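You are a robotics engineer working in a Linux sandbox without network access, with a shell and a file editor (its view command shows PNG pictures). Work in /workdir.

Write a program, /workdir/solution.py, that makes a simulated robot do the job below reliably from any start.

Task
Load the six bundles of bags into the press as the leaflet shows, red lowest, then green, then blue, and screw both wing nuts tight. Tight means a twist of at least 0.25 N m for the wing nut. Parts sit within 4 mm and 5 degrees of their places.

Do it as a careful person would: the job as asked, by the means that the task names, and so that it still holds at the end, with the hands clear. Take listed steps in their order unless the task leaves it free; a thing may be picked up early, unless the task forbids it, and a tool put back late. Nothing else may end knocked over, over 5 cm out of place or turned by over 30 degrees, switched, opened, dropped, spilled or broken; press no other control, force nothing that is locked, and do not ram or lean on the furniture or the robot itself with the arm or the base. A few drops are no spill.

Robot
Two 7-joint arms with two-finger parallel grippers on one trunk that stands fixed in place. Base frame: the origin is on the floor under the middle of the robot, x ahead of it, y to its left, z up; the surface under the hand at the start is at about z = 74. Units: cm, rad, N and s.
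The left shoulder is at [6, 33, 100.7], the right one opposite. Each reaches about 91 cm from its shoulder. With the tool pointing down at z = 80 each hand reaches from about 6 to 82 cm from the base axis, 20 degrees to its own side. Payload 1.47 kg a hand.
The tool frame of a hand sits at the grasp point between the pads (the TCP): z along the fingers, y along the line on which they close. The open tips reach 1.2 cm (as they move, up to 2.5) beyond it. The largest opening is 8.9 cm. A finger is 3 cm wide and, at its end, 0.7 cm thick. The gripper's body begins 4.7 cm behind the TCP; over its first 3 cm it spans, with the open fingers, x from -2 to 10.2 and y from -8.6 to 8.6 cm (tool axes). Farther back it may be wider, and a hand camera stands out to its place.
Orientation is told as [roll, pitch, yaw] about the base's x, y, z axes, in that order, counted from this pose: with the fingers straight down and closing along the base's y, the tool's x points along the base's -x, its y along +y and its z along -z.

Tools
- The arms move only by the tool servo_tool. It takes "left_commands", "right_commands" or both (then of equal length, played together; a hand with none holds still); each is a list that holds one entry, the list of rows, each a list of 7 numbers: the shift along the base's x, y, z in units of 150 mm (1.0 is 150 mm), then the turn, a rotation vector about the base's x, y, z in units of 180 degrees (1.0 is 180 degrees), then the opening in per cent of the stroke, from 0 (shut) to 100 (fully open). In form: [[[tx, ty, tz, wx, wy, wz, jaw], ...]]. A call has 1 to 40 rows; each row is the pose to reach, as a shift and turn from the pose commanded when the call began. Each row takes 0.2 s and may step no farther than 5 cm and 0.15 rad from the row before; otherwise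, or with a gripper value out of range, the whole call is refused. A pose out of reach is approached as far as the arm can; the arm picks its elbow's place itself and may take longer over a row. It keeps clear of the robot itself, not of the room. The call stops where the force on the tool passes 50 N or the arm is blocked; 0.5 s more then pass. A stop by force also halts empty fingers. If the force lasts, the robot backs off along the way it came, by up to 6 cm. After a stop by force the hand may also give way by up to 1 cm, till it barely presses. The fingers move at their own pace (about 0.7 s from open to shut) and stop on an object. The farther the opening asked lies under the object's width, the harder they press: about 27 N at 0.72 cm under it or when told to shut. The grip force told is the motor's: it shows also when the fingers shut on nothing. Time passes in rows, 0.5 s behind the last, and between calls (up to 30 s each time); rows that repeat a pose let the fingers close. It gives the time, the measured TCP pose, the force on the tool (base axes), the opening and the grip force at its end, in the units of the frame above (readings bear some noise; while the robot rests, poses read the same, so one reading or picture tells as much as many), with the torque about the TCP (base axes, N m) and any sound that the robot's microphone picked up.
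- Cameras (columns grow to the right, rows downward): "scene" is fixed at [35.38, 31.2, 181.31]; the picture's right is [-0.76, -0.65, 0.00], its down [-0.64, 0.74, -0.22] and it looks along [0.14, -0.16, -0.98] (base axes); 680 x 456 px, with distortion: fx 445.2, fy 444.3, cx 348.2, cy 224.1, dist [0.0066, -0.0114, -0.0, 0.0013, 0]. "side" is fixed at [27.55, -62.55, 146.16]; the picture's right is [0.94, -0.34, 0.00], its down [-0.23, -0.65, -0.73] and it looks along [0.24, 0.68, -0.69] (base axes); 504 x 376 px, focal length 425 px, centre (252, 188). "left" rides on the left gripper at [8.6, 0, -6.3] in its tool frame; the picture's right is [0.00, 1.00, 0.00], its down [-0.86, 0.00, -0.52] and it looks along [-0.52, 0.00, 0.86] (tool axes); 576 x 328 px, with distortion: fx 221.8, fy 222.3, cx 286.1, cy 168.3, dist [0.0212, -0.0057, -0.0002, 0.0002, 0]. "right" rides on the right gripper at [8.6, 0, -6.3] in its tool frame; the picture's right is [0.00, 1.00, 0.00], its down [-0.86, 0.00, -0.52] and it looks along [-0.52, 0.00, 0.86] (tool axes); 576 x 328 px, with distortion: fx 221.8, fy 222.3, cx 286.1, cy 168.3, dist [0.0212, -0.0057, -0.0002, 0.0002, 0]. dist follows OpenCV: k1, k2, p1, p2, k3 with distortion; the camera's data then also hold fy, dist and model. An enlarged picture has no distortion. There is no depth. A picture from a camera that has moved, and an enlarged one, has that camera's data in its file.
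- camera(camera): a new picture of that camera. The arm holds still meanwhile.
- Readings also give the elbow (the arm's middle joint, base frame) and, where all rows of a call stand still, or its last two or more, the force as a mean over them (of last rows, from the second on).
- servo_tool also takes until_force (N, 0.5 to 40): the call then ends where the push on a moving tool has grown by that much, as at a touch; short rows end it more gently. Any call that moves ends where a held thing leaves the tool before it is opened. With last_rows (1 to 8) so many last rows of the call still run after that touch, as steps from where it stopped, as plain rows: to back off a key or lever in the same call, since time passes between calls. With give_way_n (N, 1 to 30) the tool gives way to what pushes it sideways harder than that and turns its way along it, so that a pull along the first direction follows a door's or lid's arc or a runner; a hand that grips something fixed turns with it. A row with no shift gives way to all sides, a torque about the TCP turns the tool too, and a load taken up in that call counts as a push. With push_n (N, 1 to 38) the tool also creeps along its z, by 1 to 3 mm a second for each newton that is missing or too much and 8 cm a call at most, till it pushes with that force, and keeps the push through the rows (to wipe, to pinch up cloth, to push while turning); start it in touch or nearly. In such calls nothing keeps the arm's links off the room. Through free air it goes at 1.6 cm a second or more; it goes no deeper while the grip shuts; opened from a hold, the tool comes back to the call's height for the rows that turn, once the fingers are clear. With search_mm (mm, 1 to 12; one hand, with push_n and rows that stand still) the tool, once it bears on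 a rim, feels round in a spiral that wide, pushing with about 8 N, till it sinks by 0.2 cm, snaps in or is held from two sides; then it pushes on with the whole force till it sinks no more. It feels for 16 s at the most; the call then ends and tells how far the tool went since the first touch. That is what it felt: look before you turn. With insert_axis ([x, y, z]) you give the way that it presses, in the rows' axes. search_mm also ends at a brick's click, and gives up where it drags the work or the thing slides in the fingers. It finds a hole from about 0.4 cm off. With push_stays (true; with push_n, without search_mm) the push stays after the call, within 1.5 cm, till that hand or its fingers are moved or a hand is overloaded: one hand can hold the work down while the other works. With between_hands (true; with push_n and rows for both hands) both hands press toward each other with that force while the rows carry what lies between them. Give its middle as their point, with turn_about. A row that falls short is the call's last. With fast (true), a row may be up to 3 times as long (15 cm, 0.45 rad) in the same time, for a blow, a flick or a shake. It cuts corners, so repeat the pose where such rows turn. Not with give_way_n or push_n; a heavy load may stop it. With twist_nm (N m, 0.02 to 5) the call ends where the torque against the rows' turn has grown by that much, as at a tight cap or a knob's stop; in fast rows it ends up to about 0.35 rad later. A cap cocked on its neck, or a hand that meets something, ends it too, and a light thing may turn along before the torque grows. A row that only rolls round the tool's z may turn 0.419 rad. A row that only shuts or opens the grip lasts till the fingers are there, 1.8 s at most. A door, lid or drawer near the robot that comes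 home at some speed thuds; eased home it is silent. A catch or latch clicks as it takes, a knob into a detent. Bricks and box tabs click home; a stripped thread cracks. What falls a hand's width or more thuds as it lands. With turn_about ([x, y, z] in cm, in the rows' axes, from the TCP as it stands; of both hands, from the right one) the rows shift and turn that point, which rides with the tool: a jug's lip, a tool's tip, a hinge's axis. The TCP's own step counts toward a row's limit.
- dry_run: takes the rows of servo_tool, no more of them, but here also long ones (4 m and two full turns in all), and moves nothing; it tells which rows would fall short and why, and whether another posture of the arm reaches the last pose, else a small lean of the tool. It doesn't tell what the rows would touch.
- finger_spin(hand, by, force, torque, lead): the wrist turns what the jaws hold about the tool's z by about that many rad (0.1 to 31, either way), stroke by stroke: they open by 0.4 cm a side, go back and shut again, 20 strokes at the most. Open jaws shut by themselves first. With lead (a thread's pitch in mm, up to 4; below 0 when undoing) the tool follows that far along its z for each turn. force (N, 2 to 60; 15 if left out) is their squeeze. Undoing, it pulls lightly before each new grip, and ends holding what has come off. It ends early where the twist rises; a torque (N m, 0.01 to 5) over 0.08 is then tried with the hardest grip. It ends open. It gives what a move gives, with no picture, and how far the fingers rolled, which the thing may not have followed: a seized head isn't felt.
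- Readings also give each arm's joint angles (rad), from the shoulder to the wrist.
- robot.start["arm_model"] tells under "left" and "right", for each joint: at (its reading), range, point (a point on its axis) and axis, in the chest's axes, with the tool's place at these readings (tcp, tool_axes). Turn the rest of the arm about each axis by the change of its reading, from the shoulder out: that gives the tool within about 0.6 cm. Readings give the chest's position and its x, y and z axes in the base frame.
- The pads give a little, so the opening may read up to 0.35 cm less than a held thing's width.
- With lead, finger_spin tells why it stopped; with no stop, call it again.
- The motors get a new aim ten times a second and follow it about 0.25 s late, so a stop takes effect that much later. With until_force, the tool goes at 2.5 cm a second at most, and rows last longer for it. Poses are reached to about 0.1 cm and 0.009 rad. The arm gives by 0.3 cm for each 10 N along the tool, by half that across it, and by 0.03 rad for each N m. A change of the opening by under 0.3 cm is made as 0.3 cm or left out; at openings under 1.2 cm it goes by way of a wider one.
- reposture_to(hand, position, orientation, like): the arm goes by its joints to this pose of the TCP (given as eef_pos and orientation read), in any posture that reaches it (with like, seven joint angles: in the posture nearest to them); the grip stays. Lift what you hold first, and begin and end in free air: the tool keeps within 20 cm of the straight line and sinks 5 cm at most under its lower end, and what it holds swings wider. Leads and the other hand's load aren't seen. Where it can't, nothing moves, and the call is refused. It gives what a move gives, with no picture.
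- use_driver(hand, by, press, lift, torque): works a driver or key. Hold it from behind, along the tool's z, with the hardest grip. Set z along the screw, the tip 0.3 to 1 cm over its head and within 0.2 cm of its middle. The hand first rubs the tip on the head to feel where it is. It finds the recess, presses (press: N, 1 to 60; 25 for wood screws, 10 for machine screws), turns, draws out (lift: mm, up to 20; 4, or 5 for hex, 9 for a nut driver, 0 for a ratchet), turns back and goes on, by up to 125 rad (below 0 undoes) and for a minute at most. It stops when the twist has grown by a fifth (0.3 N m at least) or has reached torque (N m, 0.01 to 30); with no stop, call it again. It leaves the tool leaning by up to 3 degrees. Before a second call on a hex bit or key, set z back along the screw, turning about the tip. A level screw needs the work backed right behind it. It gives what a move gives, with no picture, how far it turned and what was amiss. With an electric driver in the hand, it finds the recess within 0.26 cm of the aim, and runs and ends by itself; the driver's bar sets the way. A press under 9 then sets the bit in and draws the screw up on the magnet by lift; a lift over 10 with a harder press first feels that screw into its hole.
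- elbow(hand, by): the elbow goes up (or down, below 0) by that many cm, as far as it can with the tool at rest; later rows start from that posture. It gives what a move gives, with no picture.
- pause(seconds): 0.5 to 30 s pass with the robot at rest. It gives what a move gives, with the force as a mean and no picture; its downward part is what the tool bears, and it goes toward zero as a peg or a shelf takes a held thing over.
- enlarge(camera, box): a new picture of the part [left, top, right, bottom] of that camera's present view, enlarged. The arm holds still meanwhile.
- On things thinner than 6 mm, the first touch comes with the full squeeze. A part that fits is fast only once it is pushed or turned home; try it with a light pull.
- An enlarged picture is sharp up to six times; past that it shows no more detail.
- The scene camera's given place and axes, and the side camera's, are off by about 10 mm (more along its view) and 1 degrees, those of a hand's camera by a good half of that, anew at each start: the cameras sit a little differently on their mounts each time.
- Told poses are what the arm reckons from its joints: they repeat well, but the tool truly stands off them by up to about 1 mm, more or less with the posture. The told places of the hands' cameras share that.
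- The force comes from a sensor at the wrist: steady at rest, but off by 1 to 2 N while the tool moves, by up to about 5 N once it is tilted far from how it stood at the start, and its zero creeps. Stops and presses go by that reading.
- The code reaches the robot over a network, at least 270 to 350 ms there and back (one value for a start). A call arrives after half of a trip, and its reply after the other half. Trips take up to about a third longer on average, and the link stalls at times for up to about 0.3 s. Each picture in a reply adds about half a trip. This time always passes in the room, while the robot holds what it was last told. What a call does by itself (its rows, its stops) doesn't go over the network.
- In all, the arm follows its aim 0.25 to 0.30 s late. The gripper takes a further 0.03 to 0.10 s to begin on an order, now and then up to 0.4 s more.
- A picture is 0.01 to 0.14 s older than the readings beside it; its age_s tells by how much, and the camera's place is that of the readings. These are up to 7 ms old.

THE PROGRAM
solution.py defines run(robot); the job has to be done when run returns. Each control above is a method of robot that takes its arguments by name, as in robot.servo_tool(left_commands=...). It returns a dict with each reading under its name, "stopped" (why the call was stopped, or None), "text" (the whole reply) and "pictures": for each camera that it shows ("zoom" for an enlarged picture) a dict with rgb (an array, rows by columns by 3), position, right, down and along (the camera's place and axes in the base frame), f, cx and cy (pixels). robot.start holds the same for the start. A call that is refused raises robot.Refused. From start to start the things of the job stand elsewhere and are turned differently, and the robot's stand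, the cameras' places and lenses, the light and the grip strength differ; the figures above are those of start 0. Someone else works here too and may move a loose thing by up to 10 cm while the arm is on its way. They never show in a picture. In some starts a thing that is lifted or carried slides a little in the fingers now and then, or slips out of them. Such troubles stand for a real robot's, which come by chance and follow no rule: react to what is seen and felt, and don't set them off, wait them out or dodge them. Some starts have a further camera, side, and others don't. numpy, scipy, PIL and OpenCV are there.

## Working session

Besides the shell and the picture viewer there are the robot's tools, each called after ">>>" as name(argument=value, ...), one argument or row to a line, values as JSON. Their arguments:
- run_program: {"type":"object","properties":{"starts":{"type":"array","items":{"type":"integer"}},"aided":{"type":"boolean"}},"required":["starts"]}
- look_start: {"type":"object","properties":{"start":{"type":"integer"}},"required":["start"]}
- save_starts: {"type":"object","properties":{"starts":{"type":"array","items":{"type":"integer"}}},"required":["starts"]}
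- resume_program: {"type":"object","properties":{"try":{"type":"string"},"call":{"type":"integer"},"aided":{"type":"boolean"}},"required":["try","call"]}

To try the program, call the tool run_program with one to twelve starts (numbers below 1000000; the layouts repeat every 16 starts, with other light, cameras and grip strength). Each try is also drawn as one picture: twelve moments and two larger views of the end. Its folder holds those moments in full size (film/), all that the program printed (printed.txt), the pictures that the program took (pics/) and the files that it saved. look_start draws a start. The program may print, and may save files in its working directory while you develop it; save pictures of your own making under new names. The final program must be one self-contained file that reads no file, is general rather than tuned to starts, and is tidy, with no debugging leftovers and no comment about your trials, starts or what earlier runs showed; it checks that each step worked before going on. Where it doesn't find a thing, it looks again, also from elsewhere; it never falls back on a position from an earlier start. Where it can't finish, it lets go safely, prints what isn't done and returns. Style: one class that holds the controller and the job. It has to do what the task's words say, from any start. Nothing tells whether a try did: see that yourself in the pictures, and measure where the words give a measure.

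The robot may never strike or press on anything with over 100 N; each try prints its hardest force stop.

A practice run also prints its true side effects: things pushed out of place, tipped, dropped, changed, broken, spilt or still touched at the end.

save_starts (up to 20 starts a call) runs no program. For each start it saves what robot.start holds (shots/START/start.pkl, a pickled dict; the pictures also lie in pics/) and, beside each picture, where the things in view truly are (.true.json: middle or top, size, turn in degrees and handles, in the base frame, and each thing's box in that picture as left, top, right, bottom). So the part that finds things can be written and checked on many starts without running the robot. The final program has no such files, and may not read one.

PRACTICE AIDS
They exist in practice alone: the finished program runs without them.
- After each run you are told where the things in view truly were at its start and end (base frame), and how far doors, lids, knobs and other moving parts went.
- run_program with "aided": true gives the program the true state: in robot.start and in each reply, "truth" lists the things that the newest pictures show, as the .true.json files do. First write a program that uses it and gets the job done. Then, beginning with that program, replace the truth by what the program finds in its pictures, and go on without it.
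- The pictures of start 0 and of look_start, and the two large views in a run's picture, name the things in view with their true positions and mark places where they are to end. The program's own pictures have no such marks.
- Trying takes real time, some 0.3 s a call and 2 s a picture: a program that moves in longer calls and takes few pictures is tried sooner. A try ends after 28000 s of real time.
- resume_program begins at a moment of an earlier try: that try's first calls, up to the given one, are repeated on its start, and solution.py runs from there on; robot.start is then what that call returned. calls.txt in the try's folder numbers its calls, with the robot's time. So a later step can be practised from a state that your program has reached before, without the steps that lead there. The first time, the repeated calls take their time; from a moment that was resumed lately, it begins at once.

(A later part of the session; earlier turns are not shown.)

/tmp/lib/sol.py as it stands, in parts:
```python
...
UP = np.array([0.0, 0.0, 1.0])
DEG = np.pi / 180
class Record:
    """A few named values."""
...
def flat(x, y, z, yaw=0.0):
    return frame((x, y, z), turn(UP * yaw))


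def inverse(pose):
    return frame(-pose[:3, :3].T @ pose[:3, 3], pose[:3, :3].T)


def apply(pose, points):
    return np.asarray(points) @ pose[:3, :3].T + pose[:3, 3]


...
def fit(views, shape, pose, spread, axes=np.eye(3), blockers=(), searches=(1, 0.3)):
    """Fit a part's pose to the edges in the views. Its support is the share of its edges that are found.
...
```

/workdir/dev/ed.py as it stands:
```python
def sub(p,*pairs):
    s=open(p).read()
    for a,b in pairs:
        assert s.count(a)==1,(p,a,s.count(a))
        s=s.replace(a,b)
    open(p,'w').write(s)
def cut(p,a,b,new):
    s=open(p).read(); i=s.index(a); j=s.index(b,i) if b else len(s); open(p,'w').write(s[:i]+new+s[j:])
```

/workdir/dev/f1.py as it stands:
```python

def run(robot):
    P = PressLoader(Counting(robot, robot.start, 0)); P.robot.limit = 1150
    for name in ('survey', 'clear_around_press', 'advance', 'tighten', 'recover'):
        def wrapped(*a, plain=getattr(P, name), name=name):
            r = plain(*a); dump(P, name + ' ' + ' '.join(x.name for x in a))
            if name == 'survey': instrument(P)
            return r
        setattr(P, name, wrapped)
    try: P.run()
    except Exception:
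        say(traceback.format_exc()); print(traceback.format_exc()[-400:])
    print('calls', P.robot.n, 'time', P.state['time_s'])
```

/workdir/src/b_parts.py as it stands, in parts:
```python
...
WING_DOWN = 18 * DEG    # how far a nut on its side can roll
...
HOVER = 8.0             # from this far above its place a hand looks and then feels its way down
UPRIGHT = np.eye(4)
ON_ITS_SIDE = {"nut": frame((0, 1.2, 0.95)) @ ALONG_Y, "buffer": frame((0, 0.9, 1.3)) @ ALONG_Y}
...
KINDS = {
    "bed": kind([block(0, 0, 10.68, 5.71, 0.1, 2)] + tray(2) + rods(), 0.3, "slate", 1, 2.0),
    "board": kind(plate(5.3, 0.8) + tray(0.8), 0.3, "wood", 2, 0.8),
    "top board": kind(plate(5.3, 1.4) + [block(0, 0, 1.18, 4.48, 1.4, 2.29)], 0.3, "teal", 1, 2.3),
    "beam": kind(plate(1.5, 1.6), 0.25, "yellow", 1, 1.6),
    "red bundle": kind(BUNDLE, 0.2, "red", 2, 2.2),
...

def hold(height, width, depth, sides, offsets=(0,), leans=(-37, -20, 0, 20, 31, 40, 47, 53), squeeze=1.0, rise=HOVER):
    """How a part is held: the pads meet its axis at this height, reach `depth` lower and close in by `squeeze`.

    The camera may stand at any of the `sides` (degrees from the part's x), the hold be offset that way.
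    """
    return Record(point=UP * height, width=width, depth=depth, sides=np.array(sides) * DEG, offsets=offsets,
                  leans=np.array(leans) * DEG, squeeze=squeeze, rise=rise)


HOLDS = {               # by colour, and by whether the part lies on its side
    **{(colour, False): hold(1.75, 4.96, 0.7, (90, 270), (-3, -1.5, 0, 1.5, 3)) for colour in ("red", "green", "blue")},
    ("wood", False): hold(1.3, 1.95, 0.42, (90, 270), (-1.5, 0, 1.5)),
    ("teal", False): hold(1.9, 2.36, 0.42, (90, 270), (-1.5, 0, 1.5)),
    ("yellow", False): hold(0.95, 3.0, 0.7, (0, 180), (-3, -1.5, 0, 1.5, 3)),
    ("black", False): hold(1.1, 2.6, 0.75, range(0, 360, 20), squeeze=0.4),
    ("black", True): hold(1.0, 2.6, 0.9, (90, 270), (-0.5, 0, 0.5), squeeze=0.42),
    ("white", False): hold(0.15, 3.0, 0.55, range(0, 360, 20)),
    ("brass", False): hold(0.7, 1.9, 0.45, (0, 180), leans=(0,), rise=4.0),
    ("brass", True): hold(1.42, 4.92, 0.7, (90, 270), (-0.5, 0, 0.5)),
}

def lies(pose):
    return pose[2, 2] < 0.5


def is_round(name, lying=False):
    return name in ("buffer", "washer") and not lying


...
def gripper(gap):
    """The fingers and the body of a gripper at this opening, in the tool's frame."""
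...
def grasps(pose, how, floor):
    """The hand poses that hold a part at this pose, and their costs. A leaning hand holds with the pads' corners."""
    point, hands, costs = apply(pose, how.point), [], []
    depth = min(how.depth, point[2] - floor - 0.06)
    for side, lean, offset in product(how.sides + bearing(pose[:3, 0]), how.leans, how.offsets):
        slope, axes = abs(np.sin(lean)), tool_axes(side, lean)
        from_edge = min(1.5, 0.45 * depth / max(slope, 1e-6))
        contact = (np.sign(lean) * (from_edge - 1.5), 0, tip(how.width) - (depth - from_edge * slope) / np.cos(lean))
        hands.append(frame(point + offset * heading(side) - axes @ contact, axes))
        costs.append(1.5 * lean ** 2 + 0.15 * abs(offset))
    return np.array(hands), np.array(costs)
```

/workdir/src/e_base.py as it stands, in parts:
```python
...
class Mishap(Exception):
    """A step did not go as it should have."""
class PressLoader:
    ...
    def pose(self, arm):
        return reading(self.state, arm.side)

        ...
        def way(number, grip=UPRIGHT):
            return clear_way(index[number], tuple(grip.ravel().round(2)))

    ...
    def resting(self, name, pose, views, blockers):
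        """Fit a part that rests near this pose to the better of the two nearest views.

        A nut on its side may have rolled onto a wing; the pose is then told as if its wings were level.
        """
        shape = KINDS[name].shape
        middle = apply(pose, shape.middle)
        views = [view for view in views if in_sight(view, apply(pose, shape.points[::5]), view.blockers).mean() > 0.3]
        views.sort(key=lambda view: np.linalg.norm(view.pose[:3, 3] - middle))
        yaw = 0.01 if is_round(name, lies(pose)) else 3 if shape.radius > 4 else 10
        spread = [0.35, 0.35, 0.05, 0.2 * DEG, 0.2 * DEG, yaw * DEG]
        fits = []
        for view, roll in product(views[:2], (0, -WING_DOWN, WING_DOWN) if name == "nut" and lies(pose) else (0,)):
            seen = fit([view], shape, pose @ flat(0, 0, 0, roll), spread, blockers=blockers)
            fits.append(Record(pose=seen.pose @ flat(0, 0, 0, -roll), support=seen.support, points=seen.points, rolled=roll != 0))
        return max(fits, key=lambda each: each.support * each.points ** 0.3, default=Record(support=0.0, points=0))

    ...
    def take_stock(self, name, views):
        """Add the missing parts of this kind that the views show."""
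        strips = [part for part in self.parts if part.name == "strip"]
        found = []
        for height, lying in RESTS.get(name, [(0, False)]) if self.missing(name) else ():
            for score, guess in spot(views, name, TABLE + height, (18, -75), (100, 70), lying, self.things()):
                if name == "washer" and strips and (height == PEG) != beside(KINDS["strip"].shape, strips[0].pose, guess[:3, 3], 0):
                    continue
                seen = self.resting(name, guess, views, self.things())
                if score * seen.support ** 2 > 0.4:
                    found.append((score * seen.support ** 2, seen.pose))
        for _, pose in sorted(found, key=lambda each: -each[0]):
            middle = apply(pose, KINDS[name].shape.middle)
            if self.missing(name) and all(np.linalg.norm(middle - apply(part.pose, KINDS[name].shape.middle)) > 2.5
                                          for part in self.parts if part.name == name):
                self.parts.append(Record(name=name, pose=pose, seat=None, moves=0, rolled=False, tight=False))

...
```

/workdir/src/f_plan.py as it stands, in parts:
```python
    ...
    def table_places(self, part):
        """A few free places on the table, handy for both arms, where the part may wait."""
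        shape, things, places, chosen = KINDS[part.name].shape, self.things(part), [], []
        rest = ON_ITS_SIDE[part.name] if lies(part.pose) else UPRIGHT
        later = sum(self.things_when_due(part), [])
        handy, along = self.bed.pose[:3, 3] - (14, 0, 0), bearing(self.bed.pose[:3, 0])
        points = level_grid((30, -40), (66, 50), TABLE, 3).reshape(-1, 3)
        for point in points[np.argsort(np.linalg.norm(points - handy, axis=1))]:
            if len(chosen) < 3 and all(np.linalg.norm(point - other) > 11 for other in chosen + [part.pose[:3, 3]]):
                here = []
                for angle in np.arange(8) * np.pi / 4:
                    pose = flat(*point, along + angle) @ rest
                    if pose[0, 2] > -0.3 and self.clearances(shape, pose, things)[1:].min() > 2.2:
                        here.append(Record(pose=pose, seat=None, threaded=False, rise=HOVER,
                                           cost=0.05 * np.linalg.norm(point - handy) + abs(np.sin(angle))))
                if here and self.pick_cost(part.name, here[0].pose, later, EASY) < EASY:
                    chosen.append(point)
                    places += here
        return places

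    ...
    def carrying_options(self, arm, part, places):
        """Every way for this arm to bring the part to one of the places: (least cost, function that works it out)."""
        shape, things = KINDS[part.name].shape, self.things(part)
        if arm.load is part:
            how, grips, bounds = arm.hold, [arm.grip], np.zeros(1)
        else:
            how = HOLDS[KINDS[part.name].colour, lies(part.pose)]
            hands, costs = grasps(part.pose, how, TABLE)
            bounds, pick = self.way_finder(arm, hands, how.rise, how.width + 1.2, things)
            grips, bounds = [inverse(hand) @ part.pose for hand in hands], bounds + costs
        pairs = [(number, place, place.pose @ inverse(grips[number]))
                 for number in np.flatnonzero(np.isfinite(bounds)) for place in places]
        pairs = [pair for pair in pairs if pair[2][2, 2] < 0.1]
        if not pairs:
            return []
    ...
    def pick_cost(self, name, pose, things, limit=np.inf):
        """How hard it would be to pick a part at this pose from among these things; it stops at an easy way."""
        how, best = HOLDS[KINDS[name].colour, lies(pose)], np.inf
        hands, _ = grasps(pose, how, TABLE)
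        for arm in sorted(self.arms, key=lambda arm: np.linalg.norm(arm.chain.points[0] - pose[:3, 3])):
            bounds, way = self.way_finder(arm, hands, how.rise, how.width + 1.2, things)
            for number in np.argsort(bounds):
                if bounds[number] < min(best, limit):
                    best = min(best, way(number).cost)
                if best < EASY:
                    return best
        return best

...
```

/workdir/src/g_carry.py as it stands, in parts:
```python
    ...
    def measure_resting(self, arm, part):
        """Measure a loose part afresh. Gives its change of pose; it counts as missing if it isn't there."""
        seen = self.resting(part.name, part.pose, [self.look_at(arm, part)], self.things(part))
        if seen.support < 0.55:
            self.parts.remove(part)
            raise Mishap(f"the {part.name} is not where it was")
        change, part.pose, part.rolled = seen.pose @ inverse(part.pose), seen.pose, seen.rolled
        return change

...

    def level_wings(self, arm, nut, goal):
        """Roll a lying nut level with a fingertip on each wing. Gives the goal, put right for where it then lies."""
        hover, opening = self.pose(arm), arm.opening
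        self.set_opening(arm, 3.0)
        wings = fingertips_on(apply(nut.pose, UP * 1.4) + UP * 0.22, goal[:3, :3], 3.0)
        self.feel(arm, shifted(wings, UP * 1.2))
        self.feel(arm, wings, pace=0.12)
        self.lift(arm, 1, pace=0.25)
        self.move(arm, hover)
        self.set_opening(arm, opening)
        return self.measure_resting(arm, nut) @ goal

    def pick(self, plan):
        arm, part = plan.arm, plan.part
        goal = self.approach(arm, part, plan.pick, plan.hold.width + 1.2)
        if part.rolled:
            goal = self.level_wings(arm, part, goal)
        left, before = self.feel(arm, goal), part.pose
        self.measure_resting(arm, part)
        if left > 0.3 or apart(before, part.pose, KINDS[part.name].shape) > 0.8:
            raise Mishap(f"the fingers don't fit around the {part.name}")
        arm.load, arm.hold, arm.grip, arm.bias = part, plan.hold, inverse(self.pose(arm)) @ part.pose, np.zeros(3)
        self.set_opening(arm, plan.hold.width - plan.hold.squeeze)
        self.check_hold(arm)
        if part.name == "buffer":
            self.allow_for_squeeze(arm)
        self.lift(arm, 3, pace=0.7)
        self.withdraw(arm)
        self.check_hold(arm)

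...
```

```bash
cd /workdir; W=200 dev/lg 019_start1 63 78;  W=200 dev/lg 019_start1 112 170
```

```text
63 pause {seconds: 0.5} t=175.1 r p=[ 63.13 11.64 104. ] F=[ 0.5 0.3 -0.8] T=[ 0.07 -0.07 0. ] gap=5.79 g=0.0
64 reposture_to {hand: right} t=178.3 r p=[ 61.46 -25.11 109.11] F=[ 0.6 0.1 -0.5] T=[ 0. 0.02 -0.01] gap=5.79 g=0.1
65 reposture_to {hand: right} t=180.5 r p=[ 29.95 -37.95 109.95] F=[ 0.2 0.1 -0.6] T=[-0.01 0.03 0. ] gap=5.79 g=0.1
66 t=182.2 l p=[ 30. 33. 109.99] F=[-0.5 0.2 -0.4] T=[-0.03 -0.06 0.01] gap=5.79 g=0.0
67 reposture_to {hand: left} t=185.7 l p=[ 64.75 12.8 104.01] F=[-0.3 0.3 -0.3] T=[-0.05 -0.03 0.01] gap=5.79 g=0.0
68 t=187.4 l p=[64.54 12.92 98.58] F=[-0.4 0.4 -0.1] T=[-0.07 -0.06 0.01] gap=5.79 g=0.1
69 enlarge {camera: left, box: [145, 95, 433, 259]}
## fit nut sup 0.94 n 250 moved [-0.11 0.03 -0.27] [-0.1 -0.2 -0.3] vs truth [ 9.83 23.49 17.28] yaw 129.4/112.0
70 t=189.5 l p=[64.63 12.92 98.61] F=[-0.4 0.5 -0.2] T=[-0.08 -0.05 0.01] gap=5.79 g=0.1
71 enlarge {camera: left, box: [146, 95, 434, 259]}
## fit nut sup 0.89 n 248 moved [ 0.01 -0.05 -0. ] [ 0.3 -0.5 -0.3] vs truth [ 9.84 23.44 17.28] yaw 129.1/112.0
72 {until_force: 2.5} t=192.9 l p=[64.54 12.85 93.84] F=[-0.3 0.4 -0.3] T=[-0.07 -0.04 0.01] gap=5.79 g=0.1
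## nut height 0.77 turned 0.0
73 t=194.6 l p=[64.54 12.85 93.79] F=[-0.2 0.7 -0.3] T=[-0.07 -0.06 0.01] gap=1.89 g=24.1
74 {push_n: 2.5, twist_nm: 0.15200000000000002} t=197.8 l p=[64.51 12.85 93.78] F=[-1.3 1. 2.5] T=[-0.07 0.04 0.05] gap=1.89 g=24.0
## twist 0.04 at 1.01 False
75 t=199.6 l p=[64.49 12.85 93.55] F=[-0.2 0.4 -0.1] T=[-0.06 -0.02 0. ] gap=5.79 g=0.0
76 t=202.4 l p=[64.52 12.89 93.63] F=[-0.4 0.2 -0.2] T=[-0.04 -0.05 0.01] gap=5.79 g=0.0
77 enlarge {camera: left, box: [147, 154, 435, 318]}
## fit nut sup 0.91 n 187 moved [-0.01 0.05 0.04] [-0.8 0.3 1.4] vs truth [ 9.8 23.49 17.25] yaw 72.5/112.0
78 {until_force: 2.5} t=204.1 l p=[64.51 12.87 93.8 ] F=[-0.6 0.2 -0.5] T=[-0.04 -0.07 0. ] gap=5.79 g=0.1
## nut height 0.74 turned 1.01
112 t=297.3 l p=[64.5 12.91 93.24] F=[0. 0.5 0. ] T=[-0.09 0.02 0.01] gap=5.79 g=0.1
113 enlarge {camera: left, box: [147, 153, 435, 317]}
## fit nut sup 0.90 n 169 moved [-0.04 -0.01 -0. ] [-0.6 0.6 0.9] vs truth [ 9.79 23.5 16.81] yaw 72.6/112.0
114 {until_force: 2.5} t=298.9 l p=[64.5 12.91 93.45] F=[-0.4 0.5 0. ] T=[-0.09 -0.04 0.01] gap=5.79 g=0.0
## nut height 0.3 turned 19.92
115 t=300.6 l p=[64.5 12.9 93.43] F=[0.1 0.8 0.1] T=[-0.14 -0.01 0.01] gap=1.89 g=25.2
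116 {push_n: 2.5, twist_nm: 0.15200000000000002} t=308.0 l p=[64.48 12.87 93.35] F=[0.6 0. 3.7] T=[-0.07 0.05 0.05] gap=1.89 g=24.9
## twist 0.04 at 3.17 False
117 t=309.7 l p=[64.4 12.94 93.2 ] F=[-0.4 0.5 -0.2] T=[-0.09 -0.04 0. ] gap=5.79 g=0.2
118 t=312.5 l p=[64.47 12.91 93.19] F=[-0.3 0.4 -0.1] T=[-0.07 -0.03 0. ] gap=5.79 g=0.0
119 enlarge {camera: left, box: [147, 152, 435, 316]}
## fit nut sup 0.87 n 166 moved [-0.04 -0. 0. ] [-0.7 0.8 0.8] vs truth [ 9.77 23.49 16.71] yaw -108.1/112.0
120 {until_force: 2.5} t=314.1 l p=[64.44 12.88 93.28] F=[-0.4 0.5 -0.1] T=[-0.08 -0.04 0.02] gap=5.79 g=0.1
## nut height 0.2 turned 23.08
121 t=315.8 l p=[64.47 12.86 93.32] F=[ 2.3 -0.3 0.5] T=[-0.06 -0.03 0.01] gap=1.89 g=27.1
122 {push_n: 2.5, twist_nm: 0.15200000000000002} t=323.3 l p=[64.48 12.93 93.24] F=[2. 1.5 2.6] T=[-0.09 0.01 0.05] gap=1.89 g=26.8
## twist 0.03 at 3.15 False
123 t=324.9 l p=[64.42 12.9 93.21] F=[-0.3 0.4 0. ] T=[-0.07 -0.03 0. ] gap=5.79 g=0.1
124 t=327.8 l p=[64.44 12.85 93.17] F=[ 0. 0.6 -0.3] T=[-0.1 0.03 0.01] gap=5.79 g=0.1
125 enlarge {camera: left, box: [147, 150, 435, 314]}
## fit nut sup 0.83 n 166 moved [-0.02 -0.04 0.01] [-0.8 0.9 0.2] vs truth [ 9.76 23.49 16.68] yaw 71.4/112.0
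126 {until_force: 2.5} t=329.4 l p=[64.45 12.86 93.23] F=[-0.1 0.5 -0.2] T=[-0.09 0. 0.01] gap=5.79 g=0.0
## nut height 0.17 turned 26.24
127 t=331.1 l p=[64.47 12.85 93.22] F=[ 0.4 0.6 -0.2] T=[-0.12 -0.02 0.01] gap=1.89 g=24.3
128 {push_n: 2.5, twist_nm: 0.15200000000000002} t=338.5 l p=[64.47 12.93 93.18] F=[0.2 0.8 3. ] T=[-0.11 -0.01 0.06] gap=1.89 g=24.1
## twist 0.05 at 3.15 False
129 t=340.2 l p=[64.47 12.93 93.06] F=[-0.3 0.4 0. ] T=[-0.07 -0.02 0.01] gap=5.79 g=0.0
130 t=343.0 l p=[64.47 12.94 93.06] F=[-0.1 0.5 0. ] T=[-0.09 0.01 0.01] gap=5.79 g=0.2
131 enlarge {camera: left, box: [147, 153, 435, 317]}
## fit nut sup 0.84 n 210 moved [-0. 0.02 -0.11] [-0.9 0.8 -0. ] vs truth [ 9.77 23.54 16.51] yaw -109.2/112.0
132 {until_force: 2.5} t=344.7 l p=[64.46 12.92 93.09] F=[-0.1 0.5 0. ] T=[-0.09 0.01 0.01] gap=5.79 g=0.1
## nut height 0.01 turned 29.39
133 t=346.8 l p=[64.39 12.9 98.63] F=[-0.4 0.5 -0.1] T=[-0.08 -0.04 0.01] gap=5.79 g=0.2
134 t=350.9 l p=[ 64.74 12.87 104.01] F=[-0.3 0.5 0.1] T=[-0.08 -0.03 0.01] gap=5.79 g=0.1
## dump 134 screwed
135 t=354.2 l p=[ 64.74 12.86 104.01] F=[-0.1 0.7 -0.2] T=[-0.11 0.01 0.01] gap=0.0 g=21.6
136 reposture_to {hand: left} t=358.3 l p=[ 51.72 -8.01 104.03] F=[-0.1 0.6 -0.3] T=[-0.11 0. 0.01] gap=0.0 g=21.2
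137 t=360.8 l p=[ 54.66 -10.58 84.54] F=[ 0.1 0.4 -0.4] T=[-0.07 0.04 0.01] gap=0.0 g=21.6
138 enlarge {camera: left, box: [144, 70, 432, 234]}
## fit nut sup 0.89 n 236 moved [ 0.15 -0.07 0.01] [-0. 0. 0.5] vs truth [-0.04 -0.18 0.05] yaw 111.3/112.0
## fit nut sup 0.71 n 259 moved [ 0.18 -0.1 0. ] [ 0. -0. -1.9] vs truth [-0.01 -0.22 0.04] yaw 108.9/112.0
## fit nut sup 0.69 n 245 moved [ 0.16 -0.04 -0.01] [ 0. -0. 2.] vs truth [-0.03 -0.15 0.03] yaw 112.8/112.0
139 t=363.1 l p=[ 54.92 -10.73 84.46] F=[ 0.1 0.4 -0.1] T=[-0.07 0.03 0.01] gap=0.0 g=22.3
140 {until_force: 2.5} t=366.4 l p=[54.32 -8.76 78.94] F=[-0.1 0.4 -0.1] T=[-0.08 -0.01 0.02] gap=0.0 g=22.0
141 {until_force: 2.5} t=370.0 l p=[54.29 -8.84 77.34] F=[0.2 0.4 0.7] T=[-0.05 0.02 0.01] gap=0.0 g=22.1 TOUCH r14
142 t=372.5 l p=[54.25 -8.81 78.81] F=[ 0.2 0.4 -0.4] T=[-0.07 0.04 0. ] gap=0.0 g=21.9
143 t=374.1 l p=[ 54.9 -10.68 84.51] F=[ 0.1 0.4 -0.4] T=[-0.08 0.03 0.01] gap=0.0 g=21.7
144 t=376.1 l p=[ 54.9 -10.67 84.5 ] F=[ 0.1 0.5 -0.4] T=[-0.08 0.04 0.01] gap=6.0 g=0.0
145 enlarge {camera: left, box: [144, 69, 432, 233]}
146 t=379.1 l p=[ 51.74 -7.99 104.02] F=[ 0.2 0.5 -0.2] T=[-0.08 0.05 0.01] gap=6.0 g=0.0
## dump 146 rolled
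147 t=380.3 l p=[ 51.74 -8. 103.99] F=[0.1 0.5 0. ] T=[-0.08 0.03 0.01] gap=6.0 g=0.0
148 reposture_to {hand: left} t=382.1 l p=[ 51.75 -7.99 104. ] F=[ 0. 0. -0.1] T=[0. 0.02 0.01] gap=6.0 g=0.1
149 t=384.5 l p=[ 54.63 -10.62 84.55] F=[0.1 0.4 0. ] T=[-0.07 0.04 0.01] gap=6.0 g=0.0
150 enlarge {camera: left, box: [143, 71, 431, 235]}
## fit nut sup 0.63 n 236 moved [-0.14 0.31 -0.02] [ 0. -0. 3.9] vs truth [-0.08 -0.07 0.03] yaw 115.2/112.0
## fit nut sup 0.95 n 259 moved [-0.14 0.23 0.01] [ 0.1 0. -0. ] vs truth [-0.08 -0.15 0.05] yaw 111.3/112.0
## fit nut sup 0.62 n 245 moved [-0.22 0.35 0.02] [-0.1 0. 5.4] vs truth [-0.16 -0.03 0.07] yaw 116.6/112.0
151 t=386.8 l p=[ 54.65 -10.49 84.6 ] F=[ 0.1 0.4 -0.1] T=[-0.07 0.04 0. ] gap=6.0 g=0.1
152 t=388.2 l p=[ 54.58 -10.41 84.55] F=[ 0.1 0.3 -0.1] T=[-0.05 0.04 0. ] gap=3.0 g=0.0
153 {until_force: 2.5} t=391.5 l p=[ 54.73 -10.47 78.85] F=[ 0.3 0.3 -0.1] T=[-0.06 0.05 0.01] gap=3.0 g=0.1
154 {until_force: 2.5} t=394.3 l p=[ 54.73 -10.48 77.67] F=[-0.1 0.3 0. ] T=[-0.04 0.01 0. ] gap=3.0 g=0.0
155 t=396.6 l p=[ 54.74 -10.5 78.66] F=[ 0.1 0.3 -0.1] T=[-0.05 0.03 0. ] gap=3.0 g=0.1
156 t=398.3 l p=[ 54.64 -10.45 84.62] F=[ 0.2 0.2 -0.2] T=[-0.04 0.05 0.01] gap=3.0 g=0.1
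157 t=399.7 l p=[ 54.64 -10.45 84.6 ] F=[ 0.2 0.3 -0.1] T=[-0.04 0.05 0.01] gap=6.12 g=0.1
158 enlarge {camera: left, box: [143, 71, 431, 235]}
## fit nut sup 0.67 n 236 moved [ 0.27 -0.55 -0.02] [ 0. -0. -4.1] vs truth [-0.01 -0.19 0.03] yaw 107.2/112.0
## fit nut sup 0.63 n 259 moved [ 0.24 -0.62 0.01] [-0. 0. -5.6] vs truth [-0.04 -0.27 0.07] yaw 105.7/112.0
## fit nut sup 0.91 n 245 moved [ 0.2 -0.49 0.01] [-0.1 -0.1 0.3] vs truth [-0.08 -0.14 0.06] yaw 111.5/112.0
159 {until_force: 2.5} t=404.7 l p=[ 54.77 -10.95 76.63] F=[ 0.3 0.4 -0.2] T=[-0.07 0.06 0.01] gap=6.12 g=0.1
160 enlarge {camera: left, box: [145, 149, 433, 313]}
## fit nut sup 0.56 n 233 moved [ 0.08 -0.02 0.01] [ 0. -0. -1.5] vs truth [ 0. -0.16 0.07] yaw 110.1/112.0
## fit nut sup 0.46 n 240 moved [ 0.07 -0. 0.01] [ 0. -0.1 -0.4] vs truth [-0.01 -0.14 0.07] yaw 111.1/112.0
## fit nut sup 0.83 n 239 moved [0.06 0.01 0.01] [-0.1 -0. 0.4] vs truth [-0.02 -0.13 0.07] yaw 111.9/112.0
161 t=406.9 l p=[ 54.87 -11.03 76.96] F=[0.1 1. 4.9] T=[-0.18 -0.01 0.02] gap=3.96 g=1.1
## Traceback (most recent call last):
 File "solution.py", line 1860, in run
 P.carry(plan); dump(P, placed)
 ~~~~~~~^^^^^^
 File "solution.py", line 1537, in carry
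 self.pick(plan)
 ~~~~~~~~~^^^^^^
 File "solution.py", line 1457, in pick
 self.check_hold(arm)
 ~~~~~~~~~~~~~~~^^^^^
 File "solution.py", line 1362, in check_hold
 raise Mishap(f"the {arm.load.name} is not in the fingers")
<run_path>.Mishap: the nut is not in the fingers
```

```bash
cd /workdir; cat > /tmp/e3.py <<'EOF'
from ed import *
sub('src/b_parts.py',
 ('''def hold(height, width, depth, sides, offsets=(0,), leans=(-37, -20, 0, 20, 31, 40, 47, 53), squeeze=1.0, rise=HOVER):
    """How a part is held: the pads meet its axis at this height, reach `depth` lower and close in by `squeeze`.

    The camera may stand at any of the `sides` (degrees from the part's x), the hold be offset that way.
    """
    return Record(point=UP * height, width=width, depth=depth, sides=np.array(sides) * DEG, offsets=offsets,
                  leans=np.array(leans) * DEG, squeeze=squeeze, rise=rise)


HOLDS = {               # by colour, and by whether the part lies on its side
    **{(colour, False): hold(''', '''def hold(height, width, depth, sides, offsets=(0,), leans=(-37, -20, 0, 20, 31, 40, 47, 53), squeeze=1.0, rise=HOVER,
         below=0.0):
    """How a part is held: the pads meet it `below` this height on its axis, reach `depth` lower and close in by `squeeze`.

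    The camera may stand at any of the `sides` (degrees from the part's x), the hold be offset that way.
    """
    return Record(point=UP * height, width=width, depth=depth, sides=np.array(sides) * DEG, offsets=offsets,
                  leans=np.array(leans) * DEG, squeeze=squeeze, rise=rise, below=below)


HOLDS = {               # by colour, and by how the part rests
    **{(colour, "upright"): hold('''),
 ('("wood", False)', '("wood", "upright")'), ('("teal", False)', '("teal", "upright")'), ('("yellow", False)', '("yellow", "upright")'),
 ('("black", False)', '("black", "upright")'), ('("black", True)', '("black", "lying")'), ('("white", False)', '("white", "upright")'),
 ('("brass", False)', '("brass", "upright")'),
 ('''    ("brass", True): hold(1.42, 4.92, 0.7, (90, 270), (-0.5, 0, 0.5)),
''', '''    ("brass", "lying"): hold(1.42, 4.92, 0.7, (90, 270), (-0.5, 0, 0.5)),
    ("brass", "rolled"): hold(1.55, 4.8, 0.37, (90, 270), leans=(-31, -20, 0, 20, 31, 40), below=0.52),
'''),
 ('''def is_round(''', '''def roll_of(pose):
    """How far a part on its side has rolled about its axis."""
    return np.arctan2(pose[2, 0], pose[2, 1]) if lies(pose) else 0.0


def hold_for(name, pose):
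    rolled = name == "nut" and abs(roll_of(pose)) > WING_DOWN / 2
    return HOLDS[KINDS[name].colour, "rolled" if rolled else "lying" if lies(pose) else "upright"]


def is_round('''),
 ('''    point, hands, costs = apply(pose, how.point), [], []''', '''    point, hands, costs = apply(pose, how.point) - UP * how.below, [], []'''))
sub('src/f_plan.py',
 ('''how = HOLDS[KINDS[part.name].colour, lies(part.pose)]''', '''how = hold_for(part.name, part.pose)'''),
 ('''how, best = HOLDS[KINDS[name].colour, lies(pose)], np.inf''', '''how, best = hold_for(name, pose), np.inf'''),
 ('''rest = ON_ITS_SIDE[part.name] if lies(part.pose) else UPRIGHT''', '''rest = ON_ITS_SIDE[part.name] @ flat(0, 0, 0, roll_of(part.pose)) if lies(part.pose) else UPRIGHT'''),
 ('''if pose[0, 2] > -0.3 and''', '''if pose[0, 2] > -0.3 and'''))
sub('src/e_base.py',
 ('''        """Fit a part that rests near this pose to the better of the two nearest views.

        A nut on its side may have rolled onto a wing; the pose is then told as if its wings were level.
        """''', '''        """Fit a part that rests near this pose to the better of the two nearest views. A nut may have rolled."""'''),
 ('''        fits = []
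        for view, roll in product(views[:2], (0, -WING_DOWN, WING_DOWN) if name == "nut" and lies(pose) else (0,)):
            seen = fit([view], shape, pose @ flat(0, 0, 0, roll), spread, blockers=blockers)
            fits.append(Record(pose=seen.pose @ flat(0, 0, 0, -roll), support=seen.support, points=seen.points, rolled=roll != 0))
''', '''        rolls = np.array([0, -WING_DOWN, WING_DOWN]) - roll_of(pose) if name == "nut" and lies(pose) else [0]
        fits = [fit([view], shape, pose @ flat(0, 0, 0, roll), spread, blockers=blockers)
                for view, roll in product(views[:2], rolls)]
'''),
 ('moves=0, rolled=False, tight=False', 'moves=0, tight=False'))
cut('src/g_carry.py', '    def level_wings', '    def pick(', '')
sub('src/g_carry.py',
 ('''        if part.rolled:
            goal = self.level_wings(arm, part, goal)
''', ''),
 ('''        change, part.pose, part.rolled = seen.pose @ inverse(part.pose), seen.pose, seen.rolled
''', '''        change, part.pose = seen.pose @ inverse(part.pose), seen.pose
        if change[2, 2] < np.cos(WING_DOWN / 2):
            raise Mishap(f"the {part.name} has rolled")
'''))
EOF
PYTHONPATH=dev python /tmp/e3.py; dev/build.sh dev/h.py dev/f1.py; cd dev; python - <<'EOF'
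from util import *
p=flat(50,0,74,0.3)@ON_ITS_SIDE['nut']
for r in (0,0.3,-0.3):
    q=p@flat(0,0,0,r); print(roll_of(q), hold_for('nut',q).below)
    h,c=grasps(q,hold_for('nut',q),74)
    print([round(apply(x,gripper(4.8).fingers.points)[:,2].min()-74,2) for x in h[:8]])
EOF
```

```text
1855 solution.py
0.0 0.0
[np.float64(0.24), np.float64(0.24), np.float64(0.24), np.float64(0.23), np.float64(0.23), np.float64(0.23), np.float64(0.23), np.float64(0.23)]
0.3 0.52
[np.float64(0.06), np.float64(0.06), np.float64(0.06), np.float64(0.06), np.float64(0.06), np.float64(0.06), np.float64(0.06), np.float64(0.06)]
-0.3 0.52
[np.float64(0.06), np.float64(0.06), np.float64(0.06), np.float64(0.06), np.float64(0.06), np.float64(0.06), np.float64(0.06), np.float64(0.06)]
```

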